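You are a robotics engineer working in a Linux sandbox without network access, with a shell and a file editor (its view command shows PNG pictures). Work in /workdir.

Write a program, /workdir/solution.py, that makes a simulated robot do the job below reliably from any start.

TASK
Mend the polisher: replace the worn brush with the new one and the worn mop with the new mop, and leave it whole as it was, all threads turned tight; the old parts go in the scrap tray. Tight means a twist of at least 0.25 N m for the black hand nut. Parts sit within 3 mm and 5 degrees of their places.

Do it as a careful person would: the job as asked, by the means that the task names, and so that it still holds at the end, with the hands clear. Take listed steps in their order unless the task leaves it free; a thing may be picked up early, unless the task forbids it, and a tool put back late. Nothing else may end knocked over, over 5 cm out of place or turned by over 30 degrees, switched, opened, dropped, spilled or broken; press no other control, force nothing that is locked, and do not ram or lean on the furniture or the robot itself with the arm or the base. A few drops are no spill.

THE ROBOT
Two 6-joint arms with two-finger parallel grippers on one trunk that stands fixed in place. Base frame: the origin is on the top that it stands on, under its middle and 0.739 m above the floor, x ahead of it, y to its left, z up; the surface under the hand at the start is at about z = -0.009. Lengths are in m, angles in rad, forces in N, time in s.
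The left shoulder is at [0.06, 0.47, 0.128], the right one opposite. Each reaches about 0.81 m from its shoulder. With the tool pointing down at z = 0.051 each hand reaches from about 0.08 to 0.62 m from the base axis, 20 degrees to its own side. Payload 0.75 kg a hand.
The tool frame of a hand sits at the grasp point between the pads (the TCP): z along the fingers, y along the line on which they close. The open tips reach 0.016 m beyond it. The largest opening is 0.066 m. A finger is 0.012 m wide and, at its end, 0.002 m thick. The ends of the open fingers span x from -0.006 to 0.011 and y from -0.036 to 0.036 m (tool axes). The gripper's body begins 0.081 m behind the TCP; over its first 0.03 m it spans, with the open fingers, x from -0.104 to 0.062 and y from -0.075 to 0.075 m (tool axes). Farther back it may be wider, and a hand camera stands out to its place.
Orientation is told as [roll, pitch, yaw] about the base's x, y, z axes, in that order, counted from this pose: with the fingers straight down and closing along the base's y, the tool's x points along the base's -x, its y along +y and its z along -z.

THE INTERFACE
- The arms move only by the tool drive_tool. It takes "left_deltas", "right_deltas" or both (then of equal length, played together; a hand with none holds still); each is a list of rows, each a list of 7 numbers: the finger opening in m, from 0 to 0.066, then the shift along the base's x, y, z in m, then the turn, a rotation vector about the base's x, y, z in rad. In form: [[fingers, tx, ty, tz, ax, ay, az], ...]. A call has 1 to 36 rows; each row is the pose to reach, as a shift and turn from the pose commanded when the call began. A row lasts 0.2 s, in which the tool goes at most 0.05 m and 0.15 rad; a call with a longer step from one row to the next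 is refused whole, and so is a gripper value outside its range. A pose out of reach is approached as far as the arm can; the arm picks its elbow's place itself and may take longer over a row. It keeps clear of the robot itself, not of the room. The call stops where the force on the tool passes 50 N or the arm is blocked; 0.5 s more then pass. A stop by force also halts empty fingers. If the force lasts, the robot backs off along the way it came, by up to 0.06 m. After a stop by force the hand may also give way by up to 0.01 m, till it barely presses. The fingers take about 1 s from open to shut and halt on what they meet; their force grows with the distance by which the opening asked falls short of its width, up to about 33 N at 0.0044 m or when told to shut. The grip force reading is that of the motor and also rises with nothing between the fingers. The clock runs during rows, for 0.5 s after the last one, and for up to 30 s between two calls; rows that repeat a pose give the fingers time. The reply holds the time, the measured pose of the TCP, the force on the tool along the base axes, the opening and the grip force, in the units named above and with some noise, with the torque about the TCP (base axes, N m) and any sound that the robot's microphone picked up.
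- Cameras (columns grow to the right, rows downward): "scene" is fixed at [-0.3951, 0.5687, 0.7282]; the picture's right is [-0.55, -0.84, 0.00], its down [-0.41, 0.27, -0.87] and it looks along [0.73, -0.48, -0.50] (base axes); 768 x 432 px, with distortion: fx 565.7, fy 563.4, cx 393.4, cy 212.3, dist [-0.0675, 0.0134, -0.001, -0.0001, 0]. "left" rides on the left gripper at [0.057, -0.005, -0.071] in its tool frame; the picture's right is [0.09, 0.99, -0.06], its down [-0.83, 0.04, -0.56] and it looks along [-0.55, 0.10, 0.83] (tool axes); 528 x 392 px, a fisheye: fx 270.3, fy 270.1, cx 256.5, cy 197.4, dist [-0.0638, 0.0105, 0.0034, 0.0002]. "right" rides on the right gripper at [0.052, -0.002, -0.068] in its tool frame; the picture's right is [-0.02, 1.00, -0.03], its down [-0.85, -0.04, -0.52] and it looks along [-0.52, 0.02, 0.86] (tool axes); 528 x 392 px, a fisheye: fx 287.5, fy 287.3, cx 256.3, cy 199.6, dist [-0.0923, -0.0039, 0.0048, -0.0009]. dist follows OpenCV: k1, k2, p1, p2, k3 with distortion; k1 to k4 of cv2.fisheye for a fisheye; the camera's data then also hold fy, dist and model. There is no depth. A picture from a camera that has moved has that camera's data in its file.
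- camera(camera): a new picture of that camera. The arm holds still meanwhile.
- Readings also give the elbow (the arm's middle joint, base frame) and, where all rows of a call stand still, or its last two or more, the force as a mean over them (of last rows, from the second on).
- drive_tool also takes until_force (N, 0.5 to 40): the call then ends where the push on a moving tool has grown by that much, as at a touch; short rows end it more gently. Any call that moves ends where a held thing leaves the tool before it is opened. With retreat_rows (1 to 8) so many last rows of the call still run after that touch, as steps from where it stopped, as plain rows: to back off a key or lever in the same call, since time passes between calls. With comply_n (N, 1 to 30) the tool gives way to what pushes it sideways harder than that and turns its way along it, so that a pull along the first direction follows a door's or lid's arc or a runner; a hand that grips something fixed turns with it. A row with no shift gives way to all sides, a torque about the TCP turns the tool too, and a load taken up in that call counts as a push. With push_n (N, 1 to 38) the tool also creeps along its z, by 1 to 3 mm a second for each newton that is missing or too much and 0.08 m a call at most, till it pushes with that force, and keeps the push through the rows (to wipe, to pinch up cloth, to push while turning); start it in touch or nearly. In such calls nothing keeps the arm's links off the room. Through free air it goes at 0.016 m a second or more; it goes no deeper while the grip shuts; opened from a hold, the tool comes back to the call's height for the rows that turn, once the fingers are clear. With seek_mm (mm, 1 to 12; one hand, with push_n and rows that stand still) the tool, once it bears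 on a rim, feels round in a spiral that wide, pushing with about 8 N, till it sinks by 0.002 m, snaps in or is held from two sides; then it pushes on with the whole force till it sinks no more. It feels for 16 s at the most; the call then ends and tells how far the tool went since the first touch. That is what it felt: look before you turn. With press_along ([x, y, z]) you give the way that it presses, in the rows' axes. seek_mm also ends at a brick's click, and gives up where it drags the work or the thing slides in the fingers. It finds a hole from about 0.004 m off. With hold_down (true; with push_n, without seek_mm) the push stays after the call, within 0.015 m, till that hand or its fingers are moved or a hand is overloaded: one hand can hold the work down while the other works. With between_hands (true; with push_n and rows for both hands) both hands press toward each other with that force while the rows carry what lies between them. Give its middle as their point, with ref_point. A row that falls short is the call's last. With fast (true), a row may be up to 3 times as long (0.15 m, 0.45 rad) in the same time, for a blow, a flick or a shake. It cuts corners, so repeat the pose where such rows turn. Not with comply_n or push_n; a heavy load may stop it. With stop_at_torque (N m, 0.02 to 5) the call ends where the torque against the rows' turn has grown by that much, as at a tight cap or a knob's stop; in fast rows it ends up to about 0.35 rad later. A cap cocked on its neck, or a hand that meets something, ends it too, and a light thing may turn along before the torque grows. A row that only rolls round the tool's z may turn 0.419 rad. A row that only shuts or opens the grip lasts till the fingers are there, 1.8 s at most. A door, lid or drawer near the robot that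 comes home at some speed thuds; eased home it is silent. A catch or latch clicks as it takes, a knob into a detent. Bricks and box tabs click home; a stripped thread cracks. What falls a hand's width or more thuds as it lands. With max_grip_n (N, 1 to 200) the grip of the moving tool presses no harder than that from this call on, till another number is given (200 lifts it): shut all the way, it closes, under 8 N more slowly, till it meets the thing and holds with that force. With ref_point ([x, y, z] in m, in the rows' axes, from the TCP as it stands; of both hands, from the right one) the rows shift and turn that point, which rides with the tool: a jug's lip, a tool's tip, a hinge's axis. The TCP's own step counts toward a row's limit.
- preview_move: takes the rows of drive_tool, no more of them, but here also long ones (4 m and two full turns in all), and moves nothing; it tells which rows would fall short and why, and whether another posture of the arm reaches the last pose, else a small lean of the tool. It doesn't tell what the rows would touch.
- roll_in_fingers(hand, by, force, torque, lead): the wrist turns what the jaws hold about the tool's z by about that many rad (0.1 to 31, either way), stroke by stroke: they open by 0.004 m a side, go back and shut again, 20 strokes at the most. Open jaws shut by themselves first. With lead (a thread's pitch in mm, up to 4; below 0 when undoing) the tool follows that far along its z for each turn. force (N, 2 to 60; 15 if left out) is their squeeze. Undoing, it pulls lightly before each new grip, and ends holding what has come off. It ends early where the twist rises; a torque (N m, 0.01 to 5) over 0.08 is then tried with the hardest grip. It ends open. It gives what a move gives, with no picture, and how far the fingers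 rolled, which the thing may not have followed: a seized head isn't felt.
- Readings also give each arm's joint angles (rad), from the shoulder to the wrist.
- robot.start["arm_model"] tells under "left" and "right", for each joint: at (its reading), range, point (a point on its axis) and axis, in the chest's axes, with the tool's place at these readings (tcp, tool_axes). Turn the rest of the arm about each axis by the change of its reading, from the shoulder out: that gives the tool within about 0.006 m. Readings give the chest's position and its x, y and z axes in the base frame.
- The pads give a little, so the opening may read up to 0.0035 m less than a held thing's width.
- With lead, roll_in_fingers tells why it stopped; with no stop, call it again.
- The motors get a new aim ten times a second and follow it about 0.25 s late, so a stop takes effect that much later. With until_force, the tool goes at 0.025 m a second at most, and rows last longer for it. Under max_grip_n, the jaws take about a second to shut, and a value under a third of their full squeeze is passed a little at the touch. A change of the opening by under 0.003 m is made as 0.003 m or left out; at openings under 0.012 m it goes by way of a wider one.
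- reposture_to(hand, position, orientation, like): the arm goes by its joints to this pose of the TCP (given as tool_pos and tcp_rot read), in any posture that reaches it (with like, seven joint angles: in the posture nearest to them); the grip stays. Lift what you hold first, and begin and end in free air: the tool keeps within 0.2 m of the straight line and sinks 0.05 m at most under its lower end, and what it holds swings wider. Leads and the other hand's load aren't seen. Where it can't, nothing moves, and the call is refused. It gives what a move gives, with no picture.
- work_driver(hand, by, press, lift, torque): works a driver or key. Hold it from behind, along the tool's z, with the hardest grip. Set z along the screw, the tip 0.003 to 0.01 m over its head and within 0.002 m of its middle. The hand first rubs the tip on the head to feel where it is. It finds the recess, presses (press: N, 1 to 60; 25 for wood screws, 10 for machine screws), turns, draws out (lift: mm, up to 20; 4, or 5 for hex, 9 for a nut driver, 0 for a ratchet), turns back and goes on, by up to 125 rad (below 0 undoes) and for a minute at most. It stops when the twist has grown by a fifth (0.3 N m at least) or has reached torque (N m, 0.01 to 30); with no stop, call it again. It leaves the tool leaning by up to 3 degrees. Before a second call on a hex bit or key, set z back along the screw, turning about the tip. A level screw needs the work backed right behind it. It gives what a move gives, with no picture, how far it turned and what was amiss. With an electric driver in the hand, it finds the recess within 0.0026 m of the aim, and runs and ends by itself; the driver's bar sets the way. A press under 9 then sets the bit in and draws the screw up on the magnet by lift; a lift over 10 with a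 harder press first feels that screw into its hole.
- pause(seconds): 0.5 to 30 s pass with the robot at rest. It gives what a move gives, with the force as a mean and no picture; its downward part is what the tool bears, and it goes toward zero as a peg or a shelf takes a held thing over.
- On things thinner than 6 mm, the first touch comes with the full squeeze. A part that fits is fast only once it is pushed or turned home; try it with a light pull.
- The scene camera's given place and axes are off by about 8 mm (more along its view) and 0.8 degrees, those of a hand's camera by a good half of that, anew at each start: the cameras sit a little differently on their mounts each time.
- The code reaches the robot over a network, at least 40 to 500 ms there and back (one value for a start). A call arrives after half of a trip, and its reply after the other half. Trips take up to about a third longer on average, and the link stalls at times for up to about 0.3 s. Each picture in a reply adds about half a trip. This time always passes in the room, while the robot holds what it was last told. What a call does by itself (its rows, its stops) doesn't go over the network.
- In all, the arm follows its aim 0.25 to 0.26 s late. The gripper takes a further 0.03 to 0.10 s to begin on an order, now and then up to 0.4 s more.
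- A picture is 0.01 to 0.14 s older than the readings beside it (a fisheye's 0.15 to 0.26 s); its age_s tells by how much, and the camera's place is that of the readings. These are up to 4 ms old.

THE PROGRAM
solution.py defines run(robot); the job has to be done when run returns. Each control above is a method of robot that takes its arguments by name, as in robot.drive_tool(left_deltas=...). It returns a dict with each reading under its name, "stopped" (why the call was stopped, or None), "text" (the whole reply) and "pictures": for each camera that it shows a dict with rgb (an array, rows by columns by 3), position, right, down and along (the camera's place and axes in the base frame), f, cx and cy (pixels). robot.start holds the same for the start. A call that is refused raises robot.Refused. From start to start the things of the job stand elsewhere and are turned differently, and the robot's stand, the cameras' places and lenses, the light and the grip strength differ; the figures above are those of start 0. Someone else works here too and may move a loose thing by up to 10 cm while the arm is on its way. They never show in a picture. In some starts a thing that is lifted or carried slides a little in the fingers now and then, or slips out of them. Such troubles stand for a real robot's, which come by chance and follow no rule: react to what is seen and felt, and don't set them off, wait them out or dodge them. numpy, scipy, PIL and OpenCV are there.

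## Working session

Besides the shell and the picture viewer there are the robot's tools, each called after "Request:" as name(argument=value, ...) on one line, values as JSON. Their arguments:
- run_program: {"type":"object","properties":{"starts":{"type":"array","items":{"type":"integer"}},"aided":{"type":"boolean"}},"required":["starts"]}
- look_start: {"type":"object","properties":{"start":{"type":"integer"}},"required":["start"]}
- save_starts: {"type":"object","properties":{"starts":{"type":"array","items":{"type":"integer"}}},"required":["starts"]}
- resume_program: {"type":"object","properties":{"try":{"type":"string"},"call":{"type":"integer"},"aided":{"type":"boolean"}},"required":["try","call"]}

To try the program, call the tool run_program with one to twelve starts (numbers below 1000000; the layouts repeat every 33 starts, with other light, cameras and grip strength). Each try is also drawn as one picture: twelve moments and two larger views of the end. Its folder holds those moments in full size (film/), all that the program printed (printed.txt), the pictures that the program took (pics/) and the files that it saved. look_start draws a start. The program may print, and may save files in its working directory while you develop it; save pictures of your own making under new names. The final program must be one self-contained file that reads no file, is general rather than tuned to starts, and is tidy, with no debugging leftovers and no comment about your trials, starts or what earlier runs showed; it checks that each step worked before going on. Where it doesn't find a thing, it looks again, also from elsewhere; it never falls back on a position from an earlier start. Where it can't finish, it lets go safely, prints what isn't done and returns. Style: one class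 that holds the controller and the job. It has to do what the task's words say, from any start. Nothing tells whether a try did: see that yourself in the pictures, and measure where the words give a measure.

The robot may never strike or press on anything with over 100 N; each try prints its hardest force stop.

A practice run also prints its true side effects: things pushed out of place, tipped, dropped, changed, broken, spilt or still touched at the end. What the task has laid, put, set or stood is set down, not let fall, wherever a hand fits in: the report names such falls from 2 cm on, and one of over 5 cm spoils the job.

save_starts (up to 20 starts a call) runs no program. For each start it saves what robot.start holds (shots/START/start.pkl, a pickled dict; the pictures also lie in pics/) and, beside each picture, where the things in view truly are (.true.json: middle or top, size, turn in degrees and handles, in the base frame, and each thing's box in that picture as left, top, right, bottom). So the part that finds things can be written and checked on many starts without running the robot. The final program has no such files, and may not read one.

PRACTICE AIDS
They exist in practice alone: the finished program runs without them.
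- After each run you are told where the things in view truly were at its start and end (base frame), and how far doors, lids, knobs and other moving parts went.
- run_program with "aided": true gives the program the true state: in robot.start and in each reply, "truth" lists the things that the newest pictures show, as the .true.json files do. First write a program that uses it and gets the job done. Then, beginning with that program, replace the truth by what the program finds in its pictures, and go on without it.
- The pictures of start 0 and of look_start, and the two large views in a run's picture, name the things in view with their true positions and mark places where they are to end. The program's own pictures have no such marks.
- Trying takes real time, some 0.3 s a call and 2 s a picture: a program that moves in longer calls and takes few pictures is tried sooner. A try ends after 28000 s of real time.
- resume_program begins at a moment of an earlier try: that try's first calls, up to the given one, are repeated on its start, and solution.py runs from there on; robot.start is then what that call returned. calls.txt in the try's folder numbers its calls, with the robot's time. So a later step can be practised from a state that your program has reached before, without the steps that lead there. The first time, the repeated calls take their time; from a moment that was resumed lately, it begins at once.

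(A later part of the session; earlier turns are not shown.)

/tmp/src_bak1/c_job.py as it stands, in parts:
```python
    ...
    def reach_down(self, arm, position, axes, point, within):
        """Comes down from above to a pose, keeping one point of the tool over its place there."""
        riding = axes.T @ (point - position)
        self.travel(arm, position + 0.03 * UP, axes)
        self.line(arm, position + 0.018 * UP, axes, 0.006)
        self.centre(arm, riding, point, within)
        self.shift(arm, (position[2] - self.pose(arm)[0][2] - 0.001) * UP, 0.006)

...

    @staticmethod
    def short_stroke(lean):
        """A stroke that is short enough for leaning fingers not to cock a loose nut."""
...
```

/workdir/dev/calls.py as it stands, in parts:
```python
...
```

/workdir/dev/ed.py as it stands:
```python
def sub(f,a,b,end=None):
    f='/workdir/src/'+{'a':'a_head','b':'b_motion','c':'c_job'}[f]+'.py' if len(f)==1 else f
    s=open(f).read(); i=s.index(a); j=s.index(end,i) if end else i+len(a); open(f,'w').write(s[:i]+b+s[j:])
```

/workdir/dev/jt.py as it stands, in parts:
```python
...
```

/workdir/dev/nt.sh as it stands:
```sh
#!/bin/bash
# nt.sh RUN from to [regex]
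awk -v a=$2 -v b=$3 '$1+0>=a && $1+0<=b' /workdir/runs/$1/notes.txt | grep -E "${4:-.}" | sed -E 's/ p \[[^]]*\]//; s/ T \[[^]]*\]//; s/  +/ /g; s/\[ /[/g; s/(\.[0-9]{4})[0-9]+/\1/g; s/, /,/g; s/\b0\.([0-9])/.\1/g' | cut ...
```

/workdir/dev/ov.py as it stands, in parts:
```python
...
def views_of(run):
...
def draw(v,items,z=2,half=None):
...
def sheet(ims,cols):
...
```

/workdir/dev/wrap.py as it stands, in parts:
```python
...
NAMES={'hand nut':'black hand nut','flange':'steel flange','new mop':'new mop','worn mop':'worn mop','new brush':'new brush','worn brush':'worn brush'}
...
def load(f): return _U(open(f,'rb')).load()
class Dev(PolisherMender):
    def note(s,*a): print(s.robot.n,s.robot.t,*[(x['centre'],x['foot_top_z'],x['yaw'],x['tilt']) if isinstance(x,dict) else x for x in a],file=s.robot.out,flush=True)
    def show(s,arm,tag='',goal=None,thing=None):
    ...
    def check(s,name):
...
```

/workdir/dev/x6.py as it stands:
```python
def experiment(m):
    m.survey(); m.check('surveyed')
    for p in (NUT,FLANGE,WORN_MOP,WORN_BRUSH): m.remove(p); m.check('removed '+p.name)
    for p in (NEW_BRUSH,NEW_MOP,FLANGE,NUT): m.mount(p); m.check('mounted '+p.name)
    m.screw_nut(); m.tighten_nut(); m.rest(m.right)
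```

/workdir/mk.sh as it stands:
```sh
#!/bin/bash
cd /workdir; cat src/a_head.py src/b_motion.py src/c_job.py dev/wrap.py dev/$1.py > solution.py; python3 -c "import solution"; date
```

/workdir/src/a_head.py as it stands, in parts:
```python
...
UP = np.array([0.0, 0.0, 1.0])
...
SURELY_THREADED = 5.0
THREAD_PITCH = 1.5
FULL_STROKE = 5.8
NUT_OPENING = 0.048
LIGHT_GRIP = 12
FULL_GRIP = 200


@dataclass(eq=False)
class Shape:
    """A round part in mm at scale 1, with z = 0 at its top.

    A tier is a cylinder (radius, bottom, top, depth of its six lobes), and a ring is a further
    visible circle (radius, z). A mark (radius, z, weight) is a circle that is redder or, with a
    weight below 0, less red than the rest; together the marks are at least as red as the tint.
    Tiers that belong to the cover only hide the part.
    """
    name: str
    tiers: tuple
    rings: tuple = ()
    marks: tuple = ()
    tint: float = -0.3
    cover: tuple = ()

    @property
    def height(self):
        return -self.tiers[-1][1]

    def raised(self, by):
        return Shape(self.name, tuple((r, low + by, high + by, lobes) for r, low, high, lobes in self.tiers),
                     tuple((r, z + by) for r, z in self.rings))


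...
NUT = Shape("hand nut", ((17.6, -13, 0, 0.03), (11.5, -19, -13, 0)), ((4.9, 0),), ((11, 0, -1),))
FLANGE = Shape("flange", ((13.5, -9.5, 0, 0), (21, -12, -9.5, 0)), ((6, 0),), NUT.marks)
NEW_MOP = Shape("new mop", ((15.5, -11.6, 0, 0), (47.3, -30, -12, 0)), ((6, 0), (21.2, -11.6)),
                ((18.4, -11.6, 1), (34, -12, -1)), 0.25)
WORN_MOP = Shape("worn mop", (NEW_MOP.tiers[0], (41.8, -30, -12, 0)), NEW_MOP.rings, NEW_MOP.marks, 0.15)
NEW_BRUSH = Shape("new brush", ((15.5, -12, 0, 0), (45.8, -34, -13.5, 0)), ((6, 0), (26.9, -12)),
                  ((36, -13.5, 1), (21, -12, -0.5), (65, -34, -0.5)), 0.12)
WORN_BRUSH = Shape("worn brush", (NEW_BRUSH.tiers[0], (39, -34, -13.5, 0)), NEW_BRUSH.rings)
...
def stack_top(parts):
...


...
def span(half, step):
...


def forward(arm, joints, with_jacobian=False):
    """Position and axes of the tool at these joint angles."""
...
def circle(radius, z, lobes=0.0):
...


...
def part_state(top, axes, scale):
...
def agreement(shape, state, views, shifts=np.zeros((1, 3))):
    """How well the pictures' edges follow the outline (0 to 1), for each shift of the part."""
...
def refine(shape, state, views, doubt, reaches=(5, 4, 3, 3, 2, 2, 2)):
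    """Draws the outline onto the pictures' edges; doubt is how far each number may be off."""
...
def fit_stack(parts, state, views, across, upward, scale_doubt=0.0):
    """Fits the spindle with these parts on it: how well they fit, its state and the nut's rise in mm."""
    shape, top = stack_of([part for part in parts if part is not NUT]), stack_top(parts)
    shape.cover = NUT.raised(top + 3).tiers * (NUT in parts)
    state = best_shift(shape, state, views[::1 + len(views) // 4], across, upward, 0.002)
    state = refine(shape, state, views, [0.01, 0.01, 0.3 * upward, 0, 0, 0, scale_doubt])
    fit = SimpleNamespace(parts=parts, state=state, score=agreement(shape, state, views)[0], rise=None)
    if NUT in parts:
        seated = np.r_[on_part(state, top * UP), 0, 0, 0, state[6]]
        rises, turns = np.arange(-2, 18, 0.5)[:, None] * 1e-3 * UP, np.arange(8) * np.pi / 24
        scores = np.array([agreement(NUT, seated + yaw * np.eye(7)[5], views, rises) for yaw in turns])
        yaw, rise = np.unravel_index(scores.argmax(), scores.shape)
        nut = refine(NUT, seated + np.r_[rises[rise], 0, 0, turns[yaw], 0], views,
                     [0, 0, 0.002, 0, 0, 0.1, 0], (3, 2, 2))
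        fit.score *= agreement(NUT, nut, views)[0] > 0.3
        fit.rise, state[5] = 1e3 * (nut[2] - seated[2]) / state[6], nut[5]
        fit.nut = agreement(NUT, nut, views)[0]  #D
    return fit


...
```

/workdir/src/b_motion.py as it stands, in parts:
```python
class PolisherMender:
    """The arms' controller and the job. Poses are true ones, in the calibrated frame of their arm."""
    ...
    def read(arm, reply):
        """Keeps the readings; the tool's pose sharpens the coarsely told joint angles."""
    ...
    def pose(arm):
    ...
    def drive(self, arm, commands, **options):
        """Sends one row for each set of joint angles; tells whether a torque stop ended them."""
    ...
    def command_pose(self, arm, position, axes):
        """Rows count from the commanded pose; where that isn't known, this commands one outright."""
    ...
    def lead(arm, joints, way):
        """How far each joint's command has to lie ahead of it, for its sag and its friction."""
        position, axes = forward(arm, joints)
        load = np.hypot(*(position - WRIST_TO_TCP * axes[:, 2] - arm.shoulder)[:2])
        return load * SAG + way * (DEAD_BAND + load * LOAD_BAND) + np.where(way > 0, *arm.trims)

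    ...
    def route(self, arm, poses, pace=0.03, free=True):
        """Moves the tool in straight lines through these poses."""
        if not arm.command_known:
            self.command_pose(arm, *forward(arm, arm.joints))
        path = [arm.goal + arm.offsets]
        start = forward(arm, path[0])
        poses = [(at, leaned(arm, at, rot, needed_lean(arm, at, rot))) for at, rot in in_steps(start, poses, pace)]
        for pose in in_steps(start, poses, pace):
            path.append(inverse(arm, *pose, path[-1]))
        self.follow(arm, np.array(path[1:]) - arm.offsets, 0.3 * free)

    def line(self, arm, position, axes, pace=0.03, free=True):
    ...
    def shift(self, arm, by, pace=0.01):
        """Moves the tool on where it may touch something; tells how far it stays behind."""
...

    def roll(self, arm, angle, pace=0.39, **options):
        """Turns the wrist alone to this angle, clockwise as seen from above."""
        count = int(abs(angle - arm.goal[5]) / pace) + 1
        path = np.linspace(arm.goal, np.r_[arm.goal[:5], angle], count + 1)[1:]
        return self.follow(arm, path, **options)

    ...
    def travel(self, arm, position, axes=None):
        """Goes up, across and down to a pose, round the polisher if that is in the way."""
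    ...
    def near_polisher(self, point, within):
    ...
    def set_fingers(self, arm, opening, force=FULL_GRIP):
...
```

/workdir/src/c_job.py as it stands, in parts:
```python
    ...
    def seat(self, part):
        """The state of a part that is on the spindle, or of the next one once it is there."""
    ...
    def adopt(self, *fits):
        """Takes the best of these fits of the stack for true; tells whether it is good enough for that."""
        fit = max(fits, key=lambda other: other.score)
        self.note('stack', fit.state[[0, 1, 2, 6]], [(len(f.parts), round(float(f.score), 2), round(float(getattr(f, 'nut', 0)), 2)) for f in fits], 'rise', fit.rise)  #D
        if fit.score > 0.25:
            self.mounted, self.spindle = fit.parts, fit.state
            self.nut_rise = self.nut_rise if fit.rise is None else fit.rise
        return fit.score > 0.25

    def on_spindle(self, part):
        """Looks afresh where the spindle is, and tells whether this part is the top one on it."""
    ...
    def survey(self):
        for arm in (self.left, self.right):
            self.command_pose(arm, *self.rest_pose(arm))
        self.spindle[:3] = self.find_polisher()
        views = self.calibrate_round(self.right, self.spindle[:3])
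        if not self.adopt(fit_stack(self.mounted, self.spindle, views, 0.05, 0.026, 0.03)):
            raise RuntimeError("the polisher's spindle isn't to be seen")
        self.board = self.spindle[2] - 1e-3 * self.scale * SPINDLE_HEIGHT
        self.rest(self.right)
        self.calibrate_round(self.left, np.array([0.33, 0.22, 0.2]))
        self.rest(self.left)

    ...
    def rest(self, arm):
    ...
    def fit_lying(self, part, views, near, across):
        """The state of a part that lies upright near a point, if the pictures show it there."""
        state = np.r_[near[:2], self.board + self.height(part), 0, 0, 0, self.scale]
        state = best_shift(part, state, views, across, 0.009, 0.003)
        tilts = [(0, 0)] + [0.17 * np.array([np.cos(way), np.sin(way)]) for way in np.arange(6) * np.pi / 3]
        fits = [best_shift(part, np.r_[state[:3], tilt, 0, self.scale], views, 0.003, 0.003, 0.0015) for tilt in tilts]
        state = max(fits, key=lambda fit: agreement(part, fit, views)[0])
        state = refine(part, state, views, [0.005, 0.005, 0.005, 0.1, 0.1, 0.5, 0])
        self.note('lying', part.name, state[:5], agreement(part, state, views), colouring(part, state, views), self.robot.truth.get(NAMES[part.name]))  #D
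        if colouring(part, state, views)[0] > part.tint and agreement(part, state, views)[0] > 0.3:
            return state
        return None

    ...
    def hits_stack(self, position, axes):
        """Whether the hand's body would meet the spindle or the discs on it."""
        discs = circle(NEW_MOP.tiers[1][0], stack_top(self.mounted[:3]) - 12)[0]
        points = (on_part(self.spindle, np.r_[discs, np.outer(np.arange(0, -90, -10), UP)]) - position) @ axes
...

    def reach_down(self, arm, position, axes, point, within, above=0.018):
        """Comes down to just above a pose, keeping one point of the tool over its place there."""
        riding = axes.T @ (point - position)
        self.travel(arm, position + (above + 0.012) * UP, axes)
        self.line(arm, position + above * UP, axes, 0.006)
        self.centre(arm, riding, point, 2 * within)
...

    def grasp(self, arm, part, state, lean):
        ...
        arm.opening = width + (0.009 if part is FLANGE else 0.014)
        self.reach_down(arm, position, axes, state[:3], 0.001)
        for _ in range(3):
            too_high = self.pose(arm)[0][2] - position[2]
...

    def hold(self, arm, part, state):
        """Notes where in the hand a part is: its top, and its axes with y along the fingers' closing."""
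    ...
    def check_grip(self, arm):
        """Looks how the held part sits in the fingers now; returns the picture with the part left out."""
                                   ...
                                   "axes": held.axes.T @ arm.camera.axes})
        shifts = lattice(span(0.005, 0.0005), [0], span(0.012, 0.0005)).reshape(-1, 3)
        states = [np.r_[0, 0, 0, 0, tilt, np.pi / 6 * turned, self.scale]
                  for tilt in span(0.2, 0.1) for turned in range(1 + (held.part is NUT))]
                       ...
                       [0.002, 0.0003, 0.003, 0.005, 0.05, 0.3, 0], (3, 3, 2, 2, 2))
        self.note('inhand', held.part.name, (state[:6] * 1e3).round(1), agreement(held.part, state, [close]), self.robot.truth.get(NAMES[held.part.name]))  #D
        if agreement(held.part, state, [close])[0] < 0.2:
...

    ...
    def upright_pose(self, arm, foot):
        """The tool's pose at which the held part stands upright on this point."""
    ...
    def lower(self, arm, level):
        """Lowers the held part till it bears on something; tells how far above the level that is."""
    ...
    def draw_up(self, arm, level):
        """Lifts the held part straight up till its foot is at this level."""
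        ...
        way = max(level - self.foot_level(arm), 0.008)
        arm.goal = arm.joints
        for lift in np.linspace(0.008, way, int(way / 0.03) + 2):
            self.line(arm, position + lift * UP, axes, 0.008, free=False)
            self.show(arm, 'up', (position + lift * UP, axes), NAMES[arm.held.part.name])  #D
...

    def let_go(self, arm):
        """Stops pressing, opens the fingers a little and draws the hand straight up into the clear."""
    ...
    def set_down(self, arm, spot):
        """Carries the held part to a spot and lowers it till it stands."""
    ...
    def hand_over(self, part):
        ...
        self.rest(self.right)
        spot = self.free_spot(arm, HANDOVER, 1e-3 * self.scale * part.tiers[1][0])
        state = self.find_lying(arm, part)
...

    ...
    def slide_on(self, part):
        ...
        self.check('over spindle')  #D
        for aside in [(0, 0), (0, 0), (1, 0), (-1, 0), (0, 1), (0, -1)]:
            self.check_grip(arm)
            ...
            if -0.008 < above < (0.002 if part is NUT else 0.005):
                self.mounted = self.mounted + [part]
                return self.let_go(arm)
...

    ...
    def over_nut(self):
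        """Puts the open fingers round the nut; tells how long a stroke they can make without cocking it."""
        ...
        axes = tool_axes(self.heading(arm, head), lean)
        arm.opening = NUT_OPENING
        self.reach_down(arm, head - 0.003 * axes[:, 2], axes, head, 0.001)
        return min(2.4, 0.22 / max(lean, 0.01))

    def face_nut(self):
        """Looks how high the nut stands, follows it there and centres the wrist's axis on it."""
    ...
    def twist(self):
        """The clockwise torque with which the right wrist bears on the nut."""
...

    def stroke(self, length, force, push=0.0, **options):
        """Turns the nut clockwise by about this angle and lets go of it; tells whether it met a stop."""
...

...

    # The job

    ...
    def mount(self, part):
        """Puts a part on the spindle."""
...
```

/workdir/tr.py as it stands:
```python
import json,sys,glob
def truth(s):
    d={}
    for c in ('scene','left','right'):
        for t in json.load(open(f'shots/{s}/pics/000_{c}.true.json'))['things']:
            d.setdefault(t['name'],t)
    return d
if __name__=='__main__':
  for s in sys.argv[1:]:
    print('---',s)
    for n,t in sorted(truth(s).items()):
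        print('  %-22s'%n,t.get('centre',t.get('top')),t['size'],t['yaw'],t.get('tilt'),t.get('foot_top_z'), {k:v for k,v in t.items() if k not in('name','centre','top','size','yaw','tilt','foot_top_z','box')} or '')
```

```bash
cd /workdir; dev/nt.sh 018_start6 480 999 'lower|inhand|CHECK|STOP|stroke|tighten' | sed -E 's/F \[[^]]*\]//' | cut -c1-120; grep -E "^[0-9]+ t|Error|FALL" /tmp/mockall.txt | cut -c1-150 | grep -v "'flange', 'hand nut', 'new brush', 'new mop'\] rise 0.0"; wc -l /tmp/mockall.txt
```

```text
486 651.6 CHECKPOINT mounted new mop 23:39:18
503 671.9 inhand flange [2.1 .2 -1.5 1.8 -2.5 167.8] [.6332] ([.094,-.111,.005],[-.002,.011],-67.0,1)
504 676.1 CHECKPOINT over spindle 23:39:37
505 676.1 inhand flange [0. .2 -.6 1.7 -38.5 177. ] [.7953] ([.32,-.061,.227],[.221,.233],-93.0,0)
509 680.7 lower 28.8 [-.1 .5]  gap .0251 [.317,-.058,.212] [.205,.218] -93.0 2
510 681.7 lower 23.5 [-.1 .3]  gap .0251 [.317,-.058,.206] [.199,.213] -93.0 2
511 682.7 lower 18.3 [.1 .8]  gap .0251 [.317,-.058,.201] [.194,.208] -93.0 2
512 683.7 lower 14.5 [-0. .6]  gap .0251 [.317,-.058,.197] [.191,.204] -93.0 2
513 684.7 lower 12.2 [.2 1.3]  gap .0251 [.317,-.057,.195] [.188,.202] -93.0 2
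514 685.7 lower 6.6 [.6 1.5]  gap .0251 [.318,-.057,.19] [.183,.196] -93.0 2
515 686.7 lower 2.6 [.6 1.4]  gap .0251 [.317,-.057,.185] [.179,.192] -93.0 2
516 687.7 lower -1.6 [.2 1.2]  gap .0251 [.317,-.058,.181] [.174,.188] -93.0 2
517 688.7 lower -2.6 [.1 1.3]  gap .0251 [.317,-.058,.18] [.174,.187] -93.0 2
526 697.8 CHECKPOINT mounted flange 23:40:00
539 713.9 inhand hand nut [1. .2 -2.1 .9 23. 70.1] [.6661] ([.113,-.171,.018],[.009,.028],-5.0,1)
540 717.9 CHECKPOINT over spindle 23:40:15
541 717.9 inhand hand nut [-.3 0. -.3 2.4 -42.9 81.7] [.5454] ([.316,-.058,.233],[.223,.244],-26.0,4)
550 727.8 lower 2.7 [.5 .2]  gap .0337 [.318,-.057,.207] [.196,.218] -26.0 4
551 728.8 lower 1.7 [.4 -.1]  gap .0337 [.318,-.058,.206] [.195,.217] -26.0 4
560 737.9 CHECKPOINT mounted hand nut 23:40:40
565 743.0 CHECKPOINT at nut 23:40:44
569 750.0 stroke 2.40 twist .07 q6 1.20 rise 9.3  gap .0328 [.317,-.058,.204] [.195,.214] 173.0 0
577 760.8 stroke 2.40 twist .04 q6 1.19 rise 8.3  gap .0333 [.317,-.058,.204] [.195,.213] 32.0 0
584 770.4 stroke 2.40 twist .08 q6 1.20 rise 8.2  gap .034 [.317,-.058,.203] [.194,.213] -105.0 0
591 782.4 stroke 5.80 twist .10 q6 2.89 rise 7.6  gap .0329 [.317,-.057,.202] [.193,.211] -75.0 0
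597 795.9 stroke 5.80 twist .01 q6 2.90 rise 6.2  gap .0335 [.317,-.057,.201] [.191,.21] -46.0 0
603 807.6 stroke 5.80 twist .08 q6 2.90 rise 4.8  gap .034 [.316,-.056,.199] [.19,.209] -18.0 0
609 819.8 stroke 5.80 twist .06 q6 2.90 rise 3.2  gap .0332 [.316,-.056,.198] [.189,.207] 9.0 0
616 833.8 stroke 5.80 twist .02 q6 2.90 rise 2.2  gap .0327 [.316,-.055,.197] [.187,.206] 38.0 0
623 848.0 stroke 5.80 twist .01 q6 2.90 rise .6  gap .0333 [.316,-.055,.195] [.186,.205] 68.0 0
631 860.6 STOP stopped in row 9 (right hand): the torque grew by the amount asked; the commanded pose is now the measure
631 860.6 stroke 5.80 twist -.26 q6 -.09 rise -.6  gap .0328 [.316,-.055,.195] [.186,.204] -79.0 0
633 862.8 CHECKPOINT run down 23:44:18
638 867.9 tighten twist .20 q6 -.401 lag .024  gap .0336 [.316,-.055,.195] [.186,.204] -79.0 0
639 868.9 tighten twist .34 q6 -.393 lag .036  gap .0336 [.316,-.055,.195] [.186,.204] -79.0 0
640 869.9 tighten twist .37 q6 -.377 lag .040  gap .0336 [.315,-.055,.195] [.186,.204] -80.0 0
641 870.9 tighten twist .42 q6 -.360 lag .042  gap .0336 [.315,-.055,.195] [.186,.204] -81.0 0
642 871.9 tighten twist .39 q6 -.339 lag .042  gap .0336 [.315,-.055,.195] [.186,.204] -82.0 0
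643 872.9 tighten twist .39 q6 -.323 lag .046  gap .0336 [.315,-.055,.195] [.186,.204] -83.0 0
644 873.9 tighten twist .45 q6 -.309 lag .052  gap .0336 [.315,-.055,.195] [.186,.204] -84.0 0
645 874.9 tighten twist .47 q6 -.290 lag .052  gap .0336 [.315,-.055,.195] [.186,.204] -85.0 0
646 875.9 tighten twist .52 q6 -.271 lag .053  gap .0336 [.315,-.055,.195] [.186,.204] -86.0 0
22 /tmp/mockall.txt
```

```bash
cd /workdir && dev/nt.sh 018_start22 100 999 'inhand|CHECK|STOP|grasp| up |tray' | sed -E 's/F \[[^]]*\]//' | cut -c1-130; python3 dev/calls.py 018_start22 432 436
```

```text
165 248.3 up e [.9 1.8 -.9] [1.1 -.6 .2]  gap .035 [.338,-.035,.227] [.217,.237] -35.0 1
166 249.4 up e [.7 1. 1.6] [1.9 -1.1 .2]  gap .035 [.338,-.035,.235] [.225,.246] -38.0 2
180 268.5 CHECKPOINT removed hand nut 23:32:54
196 289.3 grasp e [.5 .2 .3] [-.4 .2 .1]  gap .0369 [.337,-.038,.189] [.183,.195] -99.0 0
198 291.5 up e [.5 .5 .7] [.2 -.2 -0. ]  gap .0255 [.337,-.037,.197] [.191,.203] -99.0 0
199 293.1 up e [.3 .1 .2] [.2 -.2 -.2]  gap .0255 [.337,-.038,.213] [.207,.219] -99.0 0
200 294.6 up e [.4 -0. -.7] [.3 -.1 -.5]  gap .0255 [.337,-.038,.229] [.223,.235] -99.0 0
214 314.0 CHECKPOINT removed flange 23:33:39
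220 322.8 tray .9988 [array([.312,-.339]),array([.9986,-.0523])] ([.302,-.333,.016],[.002,.03],88.0,0)
231 338.3 grasp e [1.1 -.1 -.3] [-.3 .2 -.4]  gap .0448 [.337,-.038,.168] [.153,.183] -99.0 0
233 340.7 up e [-0. .4 -.4] [-0. -0. 0.]  gap .0293 [.337,-.038,.175] [.16,.191] -99.0 0
234 342.2 up e [.1 .2 .7] [.1 -.1 -0. ]  gap .0293 [.337,-.038,.198] [.182,.213] -99.0 0
235 343.7 up e [.2 .5 1.7] [.2 -.1 -0. ]  gap .0293 [.337,-.037,.22] [.204,.235] -99.0 0
236 345.2 up e [.1 -.5 .6] [0. 0. -.2]  gap .0293 [.336,-.038,.24] [.224,.255] -99.0 0
238 349.0 inhand worn mop [.4 -.1 -1.3 -.8 -11. 1.1] [.7418] ([.355,-.337,.121],[.105,.137],-133.0,1)
238 349.0 tray .0620 [array([.312,-.339]),array([.9986,-.0523])] ([.302,-.333,.016],[.002,.03],88.0,0)
252 366.1 CHECKPOINT removed worn mop 23:34:36
258 373.8 tray .8172 [array([.312,-.339]),array([.9986,-.0523])] ([.303,-.332,.016],[.002,.03],88.0,0)
268 388.6 grasp e [-.1 -.2 .2] [-0. 0. 0.]  gap .046 [.337,-.038,.136] [.118,.153] -99.0 0
270 391.1 up e [.2 .5 2.2] [.2 .1 -0. ]  gap .0293 [.337,-.037,.146] [.129,.163] -99.0 0
271 392.8 up e [.2 .3 -.1] [.2 0. -0. ]  gap .0293 [.337,-.037,.168] [.15,.185] -99.0 0
272 394.5 up e [.3 .4 -1.5] [0. .2 -.1]  gap .0293 [.337,-.037,.191] [.174,.208] -99.0 0
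273 396.2 up e [1.2 .8 -.3] [.2 0. -.2]  gap .0293 [.337,-.037,.216] [.199,.233] -100.0 0
274 397.9 up e [1.2 .7 -.3] [.3 .1 -.3]  gap .0293 [.337,-.037,.241] [.223,.258] -100.0 0
276 401.6 inhand worn brush [-0. -.1 -.4 .5 .3 48.4] [.5212] ([.247,-.332,.122],[.105,.14],-121.0,0)
276 401.6 tray .1213 [array([.312,-.339]),array([.9986,-.0523])] ([.303,-.332,.016],[.002,.03],88.0,0)
290 426.4 CHECKPOINT removed worn brush 23:36:42
315 468.9 grasp e [0. -1.5 .9] [-.1 -.2 -0. ]  gap .0448 [.236,.143,.019] [.002,.036] -165.0 0
318 471.8 inhand new brush [.6 -0. 0. 1.5 -13.2 1.1] [.6345] ([.234,.142,.022],[.005,.04],-167.0,1)
327 488.1 CHECKPOINT handed 23:37:43
346 515.2 grasp e [-.6 .4 .6] [-0. .1 .2]  gap .0448 [.116,.009,.01] [-.007,.028] 165.0 0
349 517.7 inhand new brush [.2 -.1 -.7 -2.1 -8.1 95.3] [.5442] ([.117,.008,.016],[-.002,.034],164.0,1)
350 522.0 CHECKPOINT over spindle 23:38:10
351 522.0 inhand new brush [-.3 0. .1 -.6 -20.6 -71. ] [.6766] ([.339,-.039,.248],[.229,.266],138.0,1)
379 557.2 CHECKPOINT mounted new brush 23:39:09
402 597.0 grasp e [-.4 -.1 .6] [.1 -.1 .1]  gap .0448 [.252,.279,.017] [.002,.032] 114.0 0
405 599.6 inhand new mop [-.1 -0. .4 3.6 -33. -4.4] [.7682] ([.251,.279,.026],[.01,.042],112.0,1)
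413 615.6 CHECKPOINT handed 23:40:03
432 642.5 grasp e [.1 -.8 .2] [-.4 .1 0. ]  gap .0448 [.118,.006,.008] [-.007,.024] 74.0 0
435 645.1 inhand new mop [.8 -.1 -.4 -1.7 -3. 29.7] [.8018] ([.118,.007,.016],[.0,.033],74.0,1)
436 647.6 STOP stopped in row 5 (right hand): the held thing left the tool; the commanded pose is now the measured one ['drive','f
432 642.5 drive 2 ['shift', 'grasp'] [0.124, -0.0009, 0.0327] 0.0448  []
433 643.8 drive 1 ['set_fingers', 'grasp'] [0.1232, -0.0002, 0.0328] 0.0308  []
434 645.1 drive 3 ['shift', 'lift'] [0.1238, -0.0004, 0.0416] 0.0308  []
435 None camer 0 ['check_grip', 'lift']    
436 647.6 drive 16 ['travel', 'slide_on'] [0.1331, -0.0032, 0.1554] 0.0 stopped in row 5 (right hand): the held thing left the tool; the commanded pose is now the measured one ['stopped in row 5 (right hand): the held thing left the tool; the commanded pose is now the measured one']
```

```bash
cd /workdir
cat > dev/inh.py <<'E'
# in-hand overlays: inh.py RUN n...
import sys; sys.path.insert(0,'/workdir/dev')
from ov import *
L,V=views_of(sys.argv[1]); ims=[]
m=Dev.__new__(Dev); vars(m).update(L['state']); m.note=lambda *a:print(*a[1:4]); m.robot=SimpleNamespace(truth={})
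for n in map(int,sys.argv[2:]) if sys.argv[2:] else [n for n,v in V.items() if v.held and v.by[-1]=='check_grip']:
    v=V[n]; arm=getattr(m,v.side); arm.held=SimpleNamespace(**vars(v.held)); m.look=lambda arm:v; arm.joints=v.joints; print(n,end=' ')
    try: m.check_grip(arm)
    except RuntimeError as e: print(e)
    p,R=m.pose(arm); ims.append(draw(v,[(arm.held.part,part_state(p+R@arm.held.top,R@arm.held.axes,m.scale))],3,200))
sheet(ims[:6],3)
E
python3 dev/inh.py 018_start6 503 505 539 541; python3 - <<'E'
import sys; sys.path.insert(0,'/workdir/dev')
from ov import *
for run in ('018_start6','018_start22'):
    L=load(f'runs/{run}/log.pkl')
    for n,name,kw,r,st in L['log']:
        x=[l for l in r['text'].split('\n') if not l.startswith(('left','right','t:','chest'))]
        if x and name!='camera': print(n,x, [k for k in r if not k.startswith(('left','right','chest'))])
E
dev/nt.sh 018_start6 0 999 'stack.*\), \(|lying|spot' | cut -c1-140
```

```text
503 flange [  2.1   0.2  -1.5   1.8  -2.5 167.8] [0.6332]
505 flange [  0.    0.2  -0.6   1.7 -38.5 177. ] [0.7953]
539 hand nut [ 1.   0.2 -2.1  0.9 23.  70.1] [0.6661]
541 hand nut [ -0.3   0.   -0.3   2.4 -42.9  81.7] [0.5454]
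631 ['stopped in row 9 (right hand): the torque grew by the amount asked; the commanded pose is now the measured one'] ['stopped', 'text', 't', 'stopped in row 9 (right hand)', 'truth']
436 ['stopped in row 5 (right hand): the held thing left the tool; the commanded pose is now the measured one'] ['stopped', 'text', 't', 'stopped in row 5 (right hand)', 'truth']
52 69.6 spot [.114 -.17 -.0026] .0341
58 77.2 stack [.3173 -.0521 .2027 .9701] [(4,.5,.0),(5,.66,.69)] rise -.4285
192 260.9 lying hand nut [.1126 -.1717 .0135 -.0055 -.0288] [.6807] [-.0007] ([.111,-.175,.001],[-.008,.01],-5.0,0)
198 267.4 spot [.094 -.105 -.0026] .0277
204 274.9 stack [.317 -.0523 .203 .9701] [(3,.44,.0),(4,.55,.0)] rise None
226 302.5 lying flange [.0955 -.1046 .0053 .0077 .0065] [.5927] [-.0143] ([.095,-.108,-.003],[-.008,.003],-65.0,0)
238 318.3 stack [.3168 -.0526 .2027 .9701] [(2,.41,.0),(3,.62,.0)] rise None
265 351.1 lying worn mop [.3758 -.3059 .0362 .0042 -.0156] [.7882] [.6924] ([.372,-.312,.019],[.004,.033],-122.0,0)
277 366.0 stack [.3169 -.0526 .2043 .9701] [(1,.35,.0),(2,.55,.0)] rise None
305 401.6 lying worn brush [.2689 -.3062 .0395 -.0114 .0018] [.6602] [0.] ([.265,-.311,.021],[.004,.037],-112.0,0)
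312 412.0 spot [.096 .034 -.0026] .0154
318 419.8 lying new brush [.2611 .144 .0386 .0305 .0054] [.8042] [.4697] ([.27,.15,.016],[.0,.033],8.0,0)
324 432.5 lying new brush [.2596 .1411 .0358 .0011 -.0047] [.7451] [.4524] ([.27,.15,.016],[.0,.033],8.0,0)
348 464.7 stack [.3171 -.0523 .2032 .9701] [(1,.56,.0),(2,.36,.0)] rise None
354 473.4 lying new brush [.1082 .0417 .0265 -.0223 -.0041] [.7245] [.286] ([.11,.038,.008],[-.008,.025],-19.0,0)
397 531.7 stack [.3171 -.0523 .2033 .9701] [(1,.38,.0),(2,.62,.0)] rise None
404 543.2 spot [.096 .032 -.0026] .0140
410 550.9 lying new mop [.279 .4033 .0246 .0086 -.0206] [.8712] [.7149] ([.285,.412,.006],[-.008,.021],-17.0,0)
416 563.5 lying new mop [.2797 .4045 .0245 .0029 -.0075] [.8205] [.7779] ([.285,.412,.006],[-.008,.021],-17.0,0)
439 596.5 stack [.3169 -.0526 .2035 .9701] [(2,.6,.0),(3,.39,.0)] rise None
445 605.0 lying new mop [.1078 .0429 .0229 .0045 -.0073] [.8054] [.677] ([.109,.04,.006],[-.008,.021],-86.0,0)
486 651.6 stack [.317 -.0526 .2029 .9701] [(2,.47,.0),(3,.71,.0)] rise None
492 660.1 lying flange [.0954 -.1043 .005 -.0039 .0036] [.5924] [-.0045] ([.095,-.108,-.003],[-.008,.003],-65.0,0)
526 697.8 stack [.317 -.0522 .2021 .9701] [(3,.47,.0),(4,.58,.0)] rise None
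532 706.2 lying hand nut [.1125 -.172 .0126 -.0026 -.0659] [.6719] [.003] ([.111,-.175,.001],[-.008,.01],-5.0,0)
560 737.9 stack [.317 -.0519 .2015 .9701] [(4,.31,.0),(5,.75,.78)] rise 10.4103
```

View /workdir/m1.png

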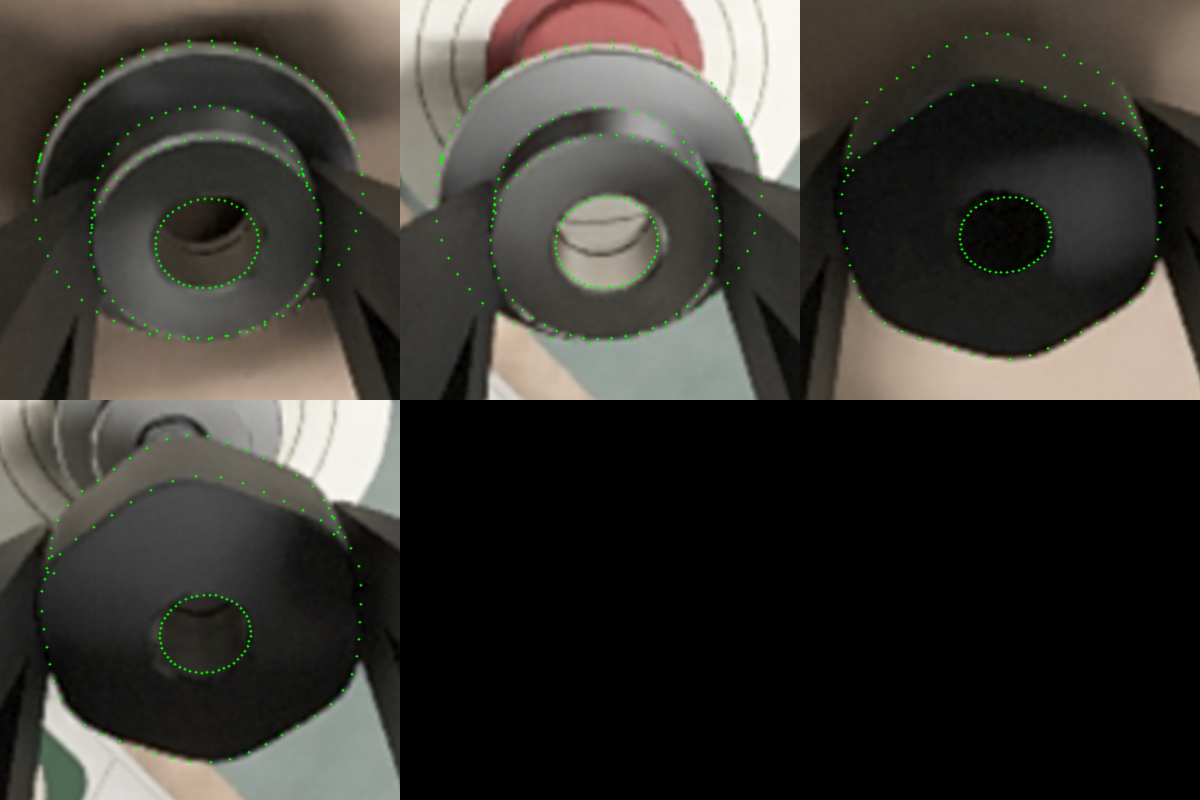

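```bash
cd /workdir && cat > dev/sizes.py <<'E'
import sys; sys.path.insert(0,'/workdir/dev')
from ov import *
import re
SH={s.name:s for s in (NUT,FLANGE,NEW_MOP,WORN_MOP,NEW_BRUSH,WORN_BRUSH)}
for run in sys.argv[1:]:
    L,V=views_of(run); sc=L['state']['spindle'][6]; T=[v.truth['shoe polisher'] for v in V.values() if 'shoe polisher' in v.truth][0]; ts=np.diff(T['foot_top_z'])[0]/.2065
    print(run,'scale %.4f true %.4f'%(sc,ts)); out=[]
    for l in open(f'/workdir/runs/{run}/notes.txt'):
        m=re.match(r'(\d+) \S+ lying (.*?) \[(.*?)\]',l)
        if m:
            n=int(m[1]); p=SH[m[2]]; vs=[V[n-3],V[n-1]]
            if vs[0].eye[2]>.25 or NAMES[p.name] not in vs[1].truth: continue
            st=np.r_[np.array(m[3].split(),float)[:3],0,0,0,sc]; top=vs[1].truth[NAMES[p.name]]['foot_top_z'][1]
            if vs[1].truth[NAMES[p.name]]['tilt']>1: continue
            a=refine(p,st,vs,[.005]*3+[0,0,.5,0]); b=refine(p,a,vs,[.005]*3+[0,0,.5,.05]); out.append('%s %s dz %.1f free: dz %.1f ratio %.3f'%(vs[0].side[0],p.name,(a[2]-top)*1e3,(b[2]-top)*1e3,b[6]/ts))
        m=re.match(r'(\d+) \S+ stack \[(.*?)\] \[\((\d), (\S+), \S+ \((\d), (\S+),',l)
        if m:
            n=int(m[1]); vs=[V[n-3],V[n-1]]; x=np.array(m[2].split(),float); st=np.r_[x[:3],0,0,0,sc]; parts=vs[0].mounted; top=T['foot_top_z'][1]
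            b=fit_stack(parts,st,vs,0,.01,.05).state; out.append('stack %s dz %.1f free: dz %.1f ratio %.3f'%(parts[-1].name,(st[2]-top)*1e3,(b[2]-top)*1e3,b[6]/ts))
    print('\n'.join(sorted(out)))
E
python3 dev/sizes.py 018_start6 018_start22
```

```text
018_start6 scale 0.9701 true 0.9685
l new brush dz 2.8 free: dz 3.2 ratio 0.993
l new mop dz 3.6 free: dz 4.4 ratio 0.989
r flange dz 1.9 free: dz 4.5 ratio 0.955
r flange dz 2.3 free: dz 4.6 ratio 0.962
r hand nut dz 2.7 free: dz 2.2 ratio 1.010
r hand nut dz 3.5 free: dz 3.2 ratio 1.002
r new brush dz 1.3 free: dz 2.1 ratio 0.985
r new mop dz 2.0 free: dz 2.8 ratio 0.984
r worn brush dz 2.5 free: dz 2.8 ratio 0.991
r worn mop dz 3.2 free: dz 3.2 ratio 1.002
stack black brush dz 3.2 free: dz 3.3 ratio 0.986
stack flange dz 2.1 free: dz 2.9 ratio 0.981
stack flange dz 3.0 free: dz 3.9 ratio 0.983
stack hand nut dz 1.5 free: dz 2.0 ratio 0.984
stack hand nut dz 2.7 free: dz 3.2 ratio 0.988
stack new brush dz 3.3 free: dz 3.5 ratio 0.990
stack new brush dz 3.5 free: dz 3.9 ratio 0.986
stack new mop dz 2.9 free: dz 3.2 ratio 0.982
stack worn brush dz 4.3 free: dz 4.2 ratio 0.987
stack worn mop dz 2.7 free: dz 2.7 ratio 1.001
018_start22 scale 1.0099 true 1.0073
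l new brush dz -1.9 free: dz -1.8 ratio 0.996
l new mop dz -1.6 free: dz -1.2 ratio 0.996
r flange dz 0.4 free: dz 1.6 ratio 0.982
r hand nut dz 1.7 free: dz 0.8 ratio 1.018
r new brush dz 0.4 free: dz 1.1 ratio 0.993
r new mop dz 0.6 free: dz 1.6 ratio 0.990
r worn brush dz -1.6 free: dz -1.4 ratio 1.000
r worn mop dz -1.9 free: dz -2.8 ratio 1.018
stack black brush dz -1.2 free: dz -1.4 ratio 1.010
stack flange dz -0.9 free: dz -0.7 ratio 1.004
stack hand nut dz -1.3 free: dz -1.2 ratio 1.004
stack new brush dz -1.0 free: dz -1.9 ratio 1.010
stack new brush dz -1.7 free: dz -1.9 ratio 1.008
stack worn brush dz -0.9 free: dz -1.7 ratio 1.020
stack worn mop dz -0.5 free: dz -0.8 ratio 1.012
```

```bash
cd /workdir && python3 - <<'E'
import sys; sys.path.insert(0,'dev'); from ed import sub
sub('a','((13.5, -9.5, 0, 0), (21, -12, -9.5, 0))','((13.15, -9.5, 0, 0), (20.5, -12, -9.5, 0))')
sub('a','FULL_GRIP = 200\n','FULL_GRIP = 200\nTIGHT_TWIST = 0.45\nLEAST_TWIST = 0.34\n')
sub('b','+ np.where(way > 0, *arm.trims)','+ np.where(way > 0, *arm.trims) * (way != 0)')
sub('b','''        if not arm.command_known:
            self.command_pose(arm, *forward(arm, arm.joints))
''','''        self.take_command(arm)
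''')
sub('b','''    @staticmethod
    def lead(''','''    def take_command(self, arm):
        if not arm.command_known:
            self.command_pose(arm, *forward(arm, arm.joints + self.lead(arm, arm.joints, np.zeros(6))))

    @staticmethod
    def lead(''')
sub('b','    def roll(self','''    def bear(self, arm, weight):
        """Bears down where the hand is: at 1 it is about to sink against its friction, at -1 to rise."""
        arm.goal = arm.joints
        self.drive(arm, [arm.joints + self.lead(arm, arm.joints, weight * np.array([0, 1, 1, 0, 0, 0]))])

    def roll(self''')
sub('c','''            self.mounted, self.spindle = fit.parts, fit.state
            self.nut_rise = self.nut_rise if fit.rise is None else fit.rise
''','''            self.mounted = fit.parts
            self.spindle = np.r_[fit.state[:2], self.spindle[2], fit.state[3:]]
            if NUT in fit.parts:
                self.nut_rise = 1e3 * (fit.nut_top - self.spindle[2]) / self.scale - stack_top(fit.parts)
''')
sub('c',"'rise', fit.rise)  #D","'rise', 1e3 * (getattr(fit, 'nut_top', np.nan) - self.spindle[2]) / self.scale - 4.5)  #D")
sub('a',', rise=None)',')')
sub('a','fit.rise, state[5] = 1e3 * (nut[2] - seated[2]) / state[6], nut[5]','fit.nut_top, state[5] = nut[2], nut[5]')
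sub('a',"its state and the nut's rise in mm","its state and the nut's top")
sub('c','''        if not self.adopt(fit_stack(self.mounted, self.spindle, views, 0.05, 0.026, 0.03)):
            raise RuntimeError("the polisher's spindle isn't to be seen")
''','''        fit = fit_stack(self.mounted, self.spindle, views, 0.05, 0.026, 0.03)
        if not self.adopt(fit):
            raise RuntimeError("the polisher's spindle isn't to be seen")
        self.spindle = fit.state
''')
sub('c','''        state = refine(part, state, views, [0.005, 0.005, 0.005, 0.1, 0.1, 0.5, 0])
''','''        state = refine(part, state, views, [0.005, 0.005, 0.005, 0.1, 0.1, 0.5, 0])
        if np.hypot(*state[3:5]) * part.radius < 3:
            state = refine(part, state * [1, 1, 1, 0, 0, 1, 1], views, [0.005, 0.005, 0.005, 0, 0, 0.5, 0], (3, 2, 2))
''')
sub('a','    def raised(self','''    @property
    def radius(self):
        return max(tier[0] for tier in self.tiers)

    def raised(self''')
sub('c','1e-3 * self.scale * part.tiers[1][0])','1e-3 * self.scale * part.radius)')
sub('c','circle(NEW_MOP.tiers[1][0],','circle(NEW_MOP.radius,')
sub('c','        states = [np.r_[0, 0, 0, 0, tilt','''        fits = []
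        for tilt in span(0.3, 0.1):
            for turned in range(1 + (held.part is NUT)):
                state = np.r_[0, 0, 0, 0, tilt, np.pi / 6 * turned, self.scale]
                state[:3] = shifts[agreement(held.part, state, [close], shifts).argmax()]
                fits.append(refine(held.part, state, [close], [0.002, 0.0003, 0.003, 0, 0, 0.3, 0], (3, 3, 2, 2)))
        state = max(fits, key=lambda fit: agreement(held.part, fit, [close])[0] - 0.5 * abs(fit[4]))
''',"        self.note('inhand'")
sub('c','span(0.005, 0.0005), [0], span(0.012, 0.0005)','span(0.005, 0.0007), [0], span(0.012, 0.0007)')
sub('c','''        self.travel(arm, position + (above + 0.012) * UP, axes)
''','')
sub('c','''        self.reach_down(arm, position, axes, state[:3], 0.001)
''','''        self.travel(arm, position + 0.03 * UP, axes)
        self.reach_down(arm, position, axes, state[:3], 0.001)
''')
sub('c','''        arm.goal = arm.joints
        self.drive(arm, [arm.joints + self.lead(arm, arm.joints, np.array([0, -0.5, -0.5, 0, 0, 0]))])
''','''        self.bear(arm, -0.5)
''')
sub('c','        for aside in [(0, 0), (0, 0)','''        for tries, aside in enumerate([(0, 0), (0, 0), (1, 0), (-1, 0), (0, 1), (0, -1)]):
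            self.check_grip(arm)
            aim = tip + 0.0012 * np.r_[aside, 0]
            self.reach_down(arm, *self.upright_pose(arm, aim), aim, 0.0006 if part is NUT else 0.0008, 0.008)
            if -0.008 < self.lower(arm, seat) < min(0.006, tip[2] - seat - 0.0027 + 0.0004 * tries):
''','                self.mounted = self.mounted + [part]')
sub('c','''        arm.opening = NUT_OPENING
        self.reach_down(''','''        arm.opening = NUT_OPENING
        self.travel(arm, head + 0.035 * UP, axes)
        self.reach_down(''')
sub('c','    def stroke(self','''    def stroke(self, length, force, weight=0.0, **options):
        """Turns the nut clockwise by about this angle and lets go of it; tells whether it met a stop."""
        arm = self.right
        self.roll(arm, -length / 2)
        self.set_fingers(arm, 0, force)
        if weight:
            self.bear(arm, weight)
        stopped = self.roll(arm, length / 2, **options)
        self.show(arm, f'stroke {length:.2f} twist {self.twist():.2f} q6 {arm.joints[5]:.2f} rise {self.nut_rise:.1f} pol {self.robot.truth.get("shoe polisher", {}).get("yaw")}', None, 'black hand nut')  #D
        if weight:
            self.bear(arm, 0.0)
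        self.set_fingers(arm, NUT_OPENING)
        self.take_command(arm)
        return stopped

    def lifts_off(self):
        """Pulls lightly at the nut; keeps hold of it if it comes."""
        arm = self.right
        self.set_fingers(arm, 0)
        self.hold(arm, NUT, self.seat(NUT))
        pose, arm.goal = self.pose(arm), arm.joints
        if self.shift(arm, 0.006 * UP, 0.003) < 0.0035:
            return True
        self.line(arm, *pose, free=False)
        self.set_fingers(arm, NUT_OPENING)
        return False

    def unscrew_nut(self):
        """Undoes the nut and ends holding it. Bearing down at first keeps the polisher from turning along."""
        short, lowest = self.over_nut(), np.inf
        for _ in range(50):
            self.face_nut()
            lowest = min(lowest, self.nut_rise)
            threaded = 2 * np.pi * (SURELY_THREADED - self.nut_rise) / THREAD_PITCH
            if self.nut_rise < min(lowest + 0.6, 1.5):
                self.stroke(-0.45, FULL_GRIP, 3.0, pace=0.1)
            elif threaded < -np.pi and self.lifts_off():
                return
            self.stroke(-np.clip(threaded, short, FULL_STROKE), LIGHT_GRIP)
        raise RuntimeError("the nut doesn't come off")

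    def run_nut_down(self):
        """Starts the nut on its thread and turns it with a light grip till it sits on the flange."""
        short = self.over_nut()
        self.face_nut()
        caught = max(self.nut_rise - 1.2, SURELY_THREADED)
        self.check('at nut')  #D
        for _ in range(40):
            before = self.nut_rise
            stopped = self.stroke(short if before > caught else FULL_STROKE, LIGHT_GRIP, 1.3, stop_at_torque=0.15)
            self.face_nut()
            if self.nut_rise < 1 and (stopped or self.nut_rise > before - 0.5):
                return
            if stopped and self.nut_rise > caught:
                self.stroke(-short, LIGHT_GRIP)
        raise RuntimeError("the nut doesn't run down its thread")

    def tighten_nut(self):
        """Turns the seated nut on in small steps, with the full grip, till it is well past the twist asked for."""
        arm, twists = self.right, []
        self.check('run down')  #D
        for _ in range(6):
            self.roll(arm, -0.3)
            self.set_fingers(arm, 0)
            self.bear(arm, 2.5)
            while arm.goal[5] < 0.3 and len(twists) < 12 and sum(twist > TIGHT_TWIST for twist in twists) < 2:
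                self.roll(arm, arm.goal[5] + (0.02 if twists else 0.03))
                twists += [self.twist()] * bool(self.twist() > 0.22)
                self.show(arm, f'tighten twist {self.twist():.2f} q6 {arm.joints[5]:.3f} lag {arm.command[5] - arm.joints[5]:.3f} pol {self.robot.truth.get("shoe polisher", {}).get("yaw")}', None, 'black hand nut')  #D
            finished = arm.goal[5] < 0.3
            self.bear(arm, 0.0)
            self.set_fingers(arm, NUT_OPENING)
            if finished:
                break
        self.let_go(arm)
        if sum(twist > LEAST_TWIST for twist in twists) < 2:
            raise RuntimeError("the nut doesn't get tight")

''','    # The job')
s=open('src/c_job.py').read()
s+='''
    def fasten(self, nut):
        self.mount(nut)
        self.run_nut_down()
        self.tighten_nut()
        if not self.on_spindle(nut) or self.nut_rise > 2:
            raise RuntimeError("the nut doesn't sit on the flange")

    def free_hands(self):
        """Stands whatever a hand holds in a safe place, and takes both hands clear."""
        for arm in (self.left, self.right):
            part = arm.held.part if arm.held else None
            if part is None or part in self.mounted:
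                if part:
                    self.lower(arm, self.seat(part)[2] - self.height(part))
                self.let_go(arm)
            else:
                if self.near_polisher(self.pose(arm)[0], 0.06):
                    self.draw_up(arm, self.spindle[2] + 0.014)
                self.set_down(arm, self.places[part])
            self.rest(arm)

    def attempt(self, step, *parts):
        """Does a step, starting it afresh after any trouble; tells whether it worked in the end."""
        for tries in range(5):
            try:
                if tries:
                    self.free_hands()
                    if tries == 4:
                        break
                    for part in parts:
                        self.on_spindle(part)
                step(*parts)
                self.check(f'{step.__name__} {[part.name for part in parts]}')  #D
                return True
            except (RuntimeError, ValueError, self.robot.Refused) as trouble:
                print(f"Trouble: {trouble}.")
                self.note('TROUBLE', trouble); _tb.print_exc(file=self.robot.out); self.check('trouble')  #D
        return False

    def mend(self):
        steps = [(self.survey, (), "find the polisher")]
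        steps += [(self.remove, (part,), f"take the {part.name} off") for part in (NUT, FLANGE)]
        steps += [(self.remove, (part,), f"put the {part.name} in the tray") for part in (WORN_MOP, WORN_BRUSH)]
        steps += [(self.mount, (part,), f"put the {part.name} on") for part in (NEW_BRUSH, NEW_MOP, FLANGE)]
        steps += [(self.fasten, (NUT,), "screw the hand nut on tight")]
        undone, stuck = [], False
        for step, parts, words in steps:
            if stuck or not self.attempt(step, *parts):
                undone.append(words)
                stuck = stuck or step != self.remove or parts[0] in self.mounted
        if not stuck:
            self.attempt(self.free_hands)
        print("Not done: " + "; ".join(undone) + "." if undone else "The polisher is mended.")


def run(robot):
    PolisherMender(robot).mend()
'''
open('src/c_job.py','w').write(s)
open('dev/x7.py','w').write('''def experiment(m):
    m.mend()
''')
open('dev/x8.py','w').write('''def experiment(m):
    m.mend()
    if NUT in m.mounted:
        arm=m.right; m.on_spindle(NUT); m.over_nut(); m.face_nut(); m.set_fingers(arm,0); m.bear(arm,2.5)
        for _ in range(22):
            m.roll(arm,arm.goal[5]-.02); m.show(arm, f'loosen twist {m.twist():.2f} q6 {arm.joints[5]:.3f} lag {arm.command[5] - arm.joints[5]:.3f}', None, 'black hand nut')
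''')
E
./mk.sh x8; EV="{'move new mop':(.06,-.05),'drop left new brush':1,'drop right flange':1}" python3 dev/mock.py 17 2>&1 | tail -12
```

```text
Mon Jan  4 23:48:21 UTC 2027
Trouble: the right hand can't reach [0.339 0.017 0.239].
Not done: take the hand nut off; take the flange off; put the worn mop in the tray; put the worn brush in the tray; put the new brush on; put the new mop on; put the flange on; screw the hand nut on tight.
Traceback (most recent call last):
  File "/workdir/solution.py", line 486, in drive
    reply = self.robot.drive_tool(**{f"{arm.side}_deltas": rows}, **options)
  File "/workdir/solution.py", line 1265, in call
    rep=getattr(s.r,name)(**kw); s.n+=1; s.eat(rep)
  File "/workdir/dev/mock.py", line 38, in drive_tool
    if np.linalg.norm(p-prev[0])>.05 or np.linalg.norm(dv)>(.419 if pure else .15) or not 0<=row[0]<=.066: raise s.Refused('step')
                                                                                                           ^^^^^^^^^^^^^^^^^^^^^^^
Mock.Refused: step
17 t 104 pics 26 elbow -0.509 on: ['worn brush', 'worn mop', 'flange', 'hand nut'] rise 0.1 cpu 4
```

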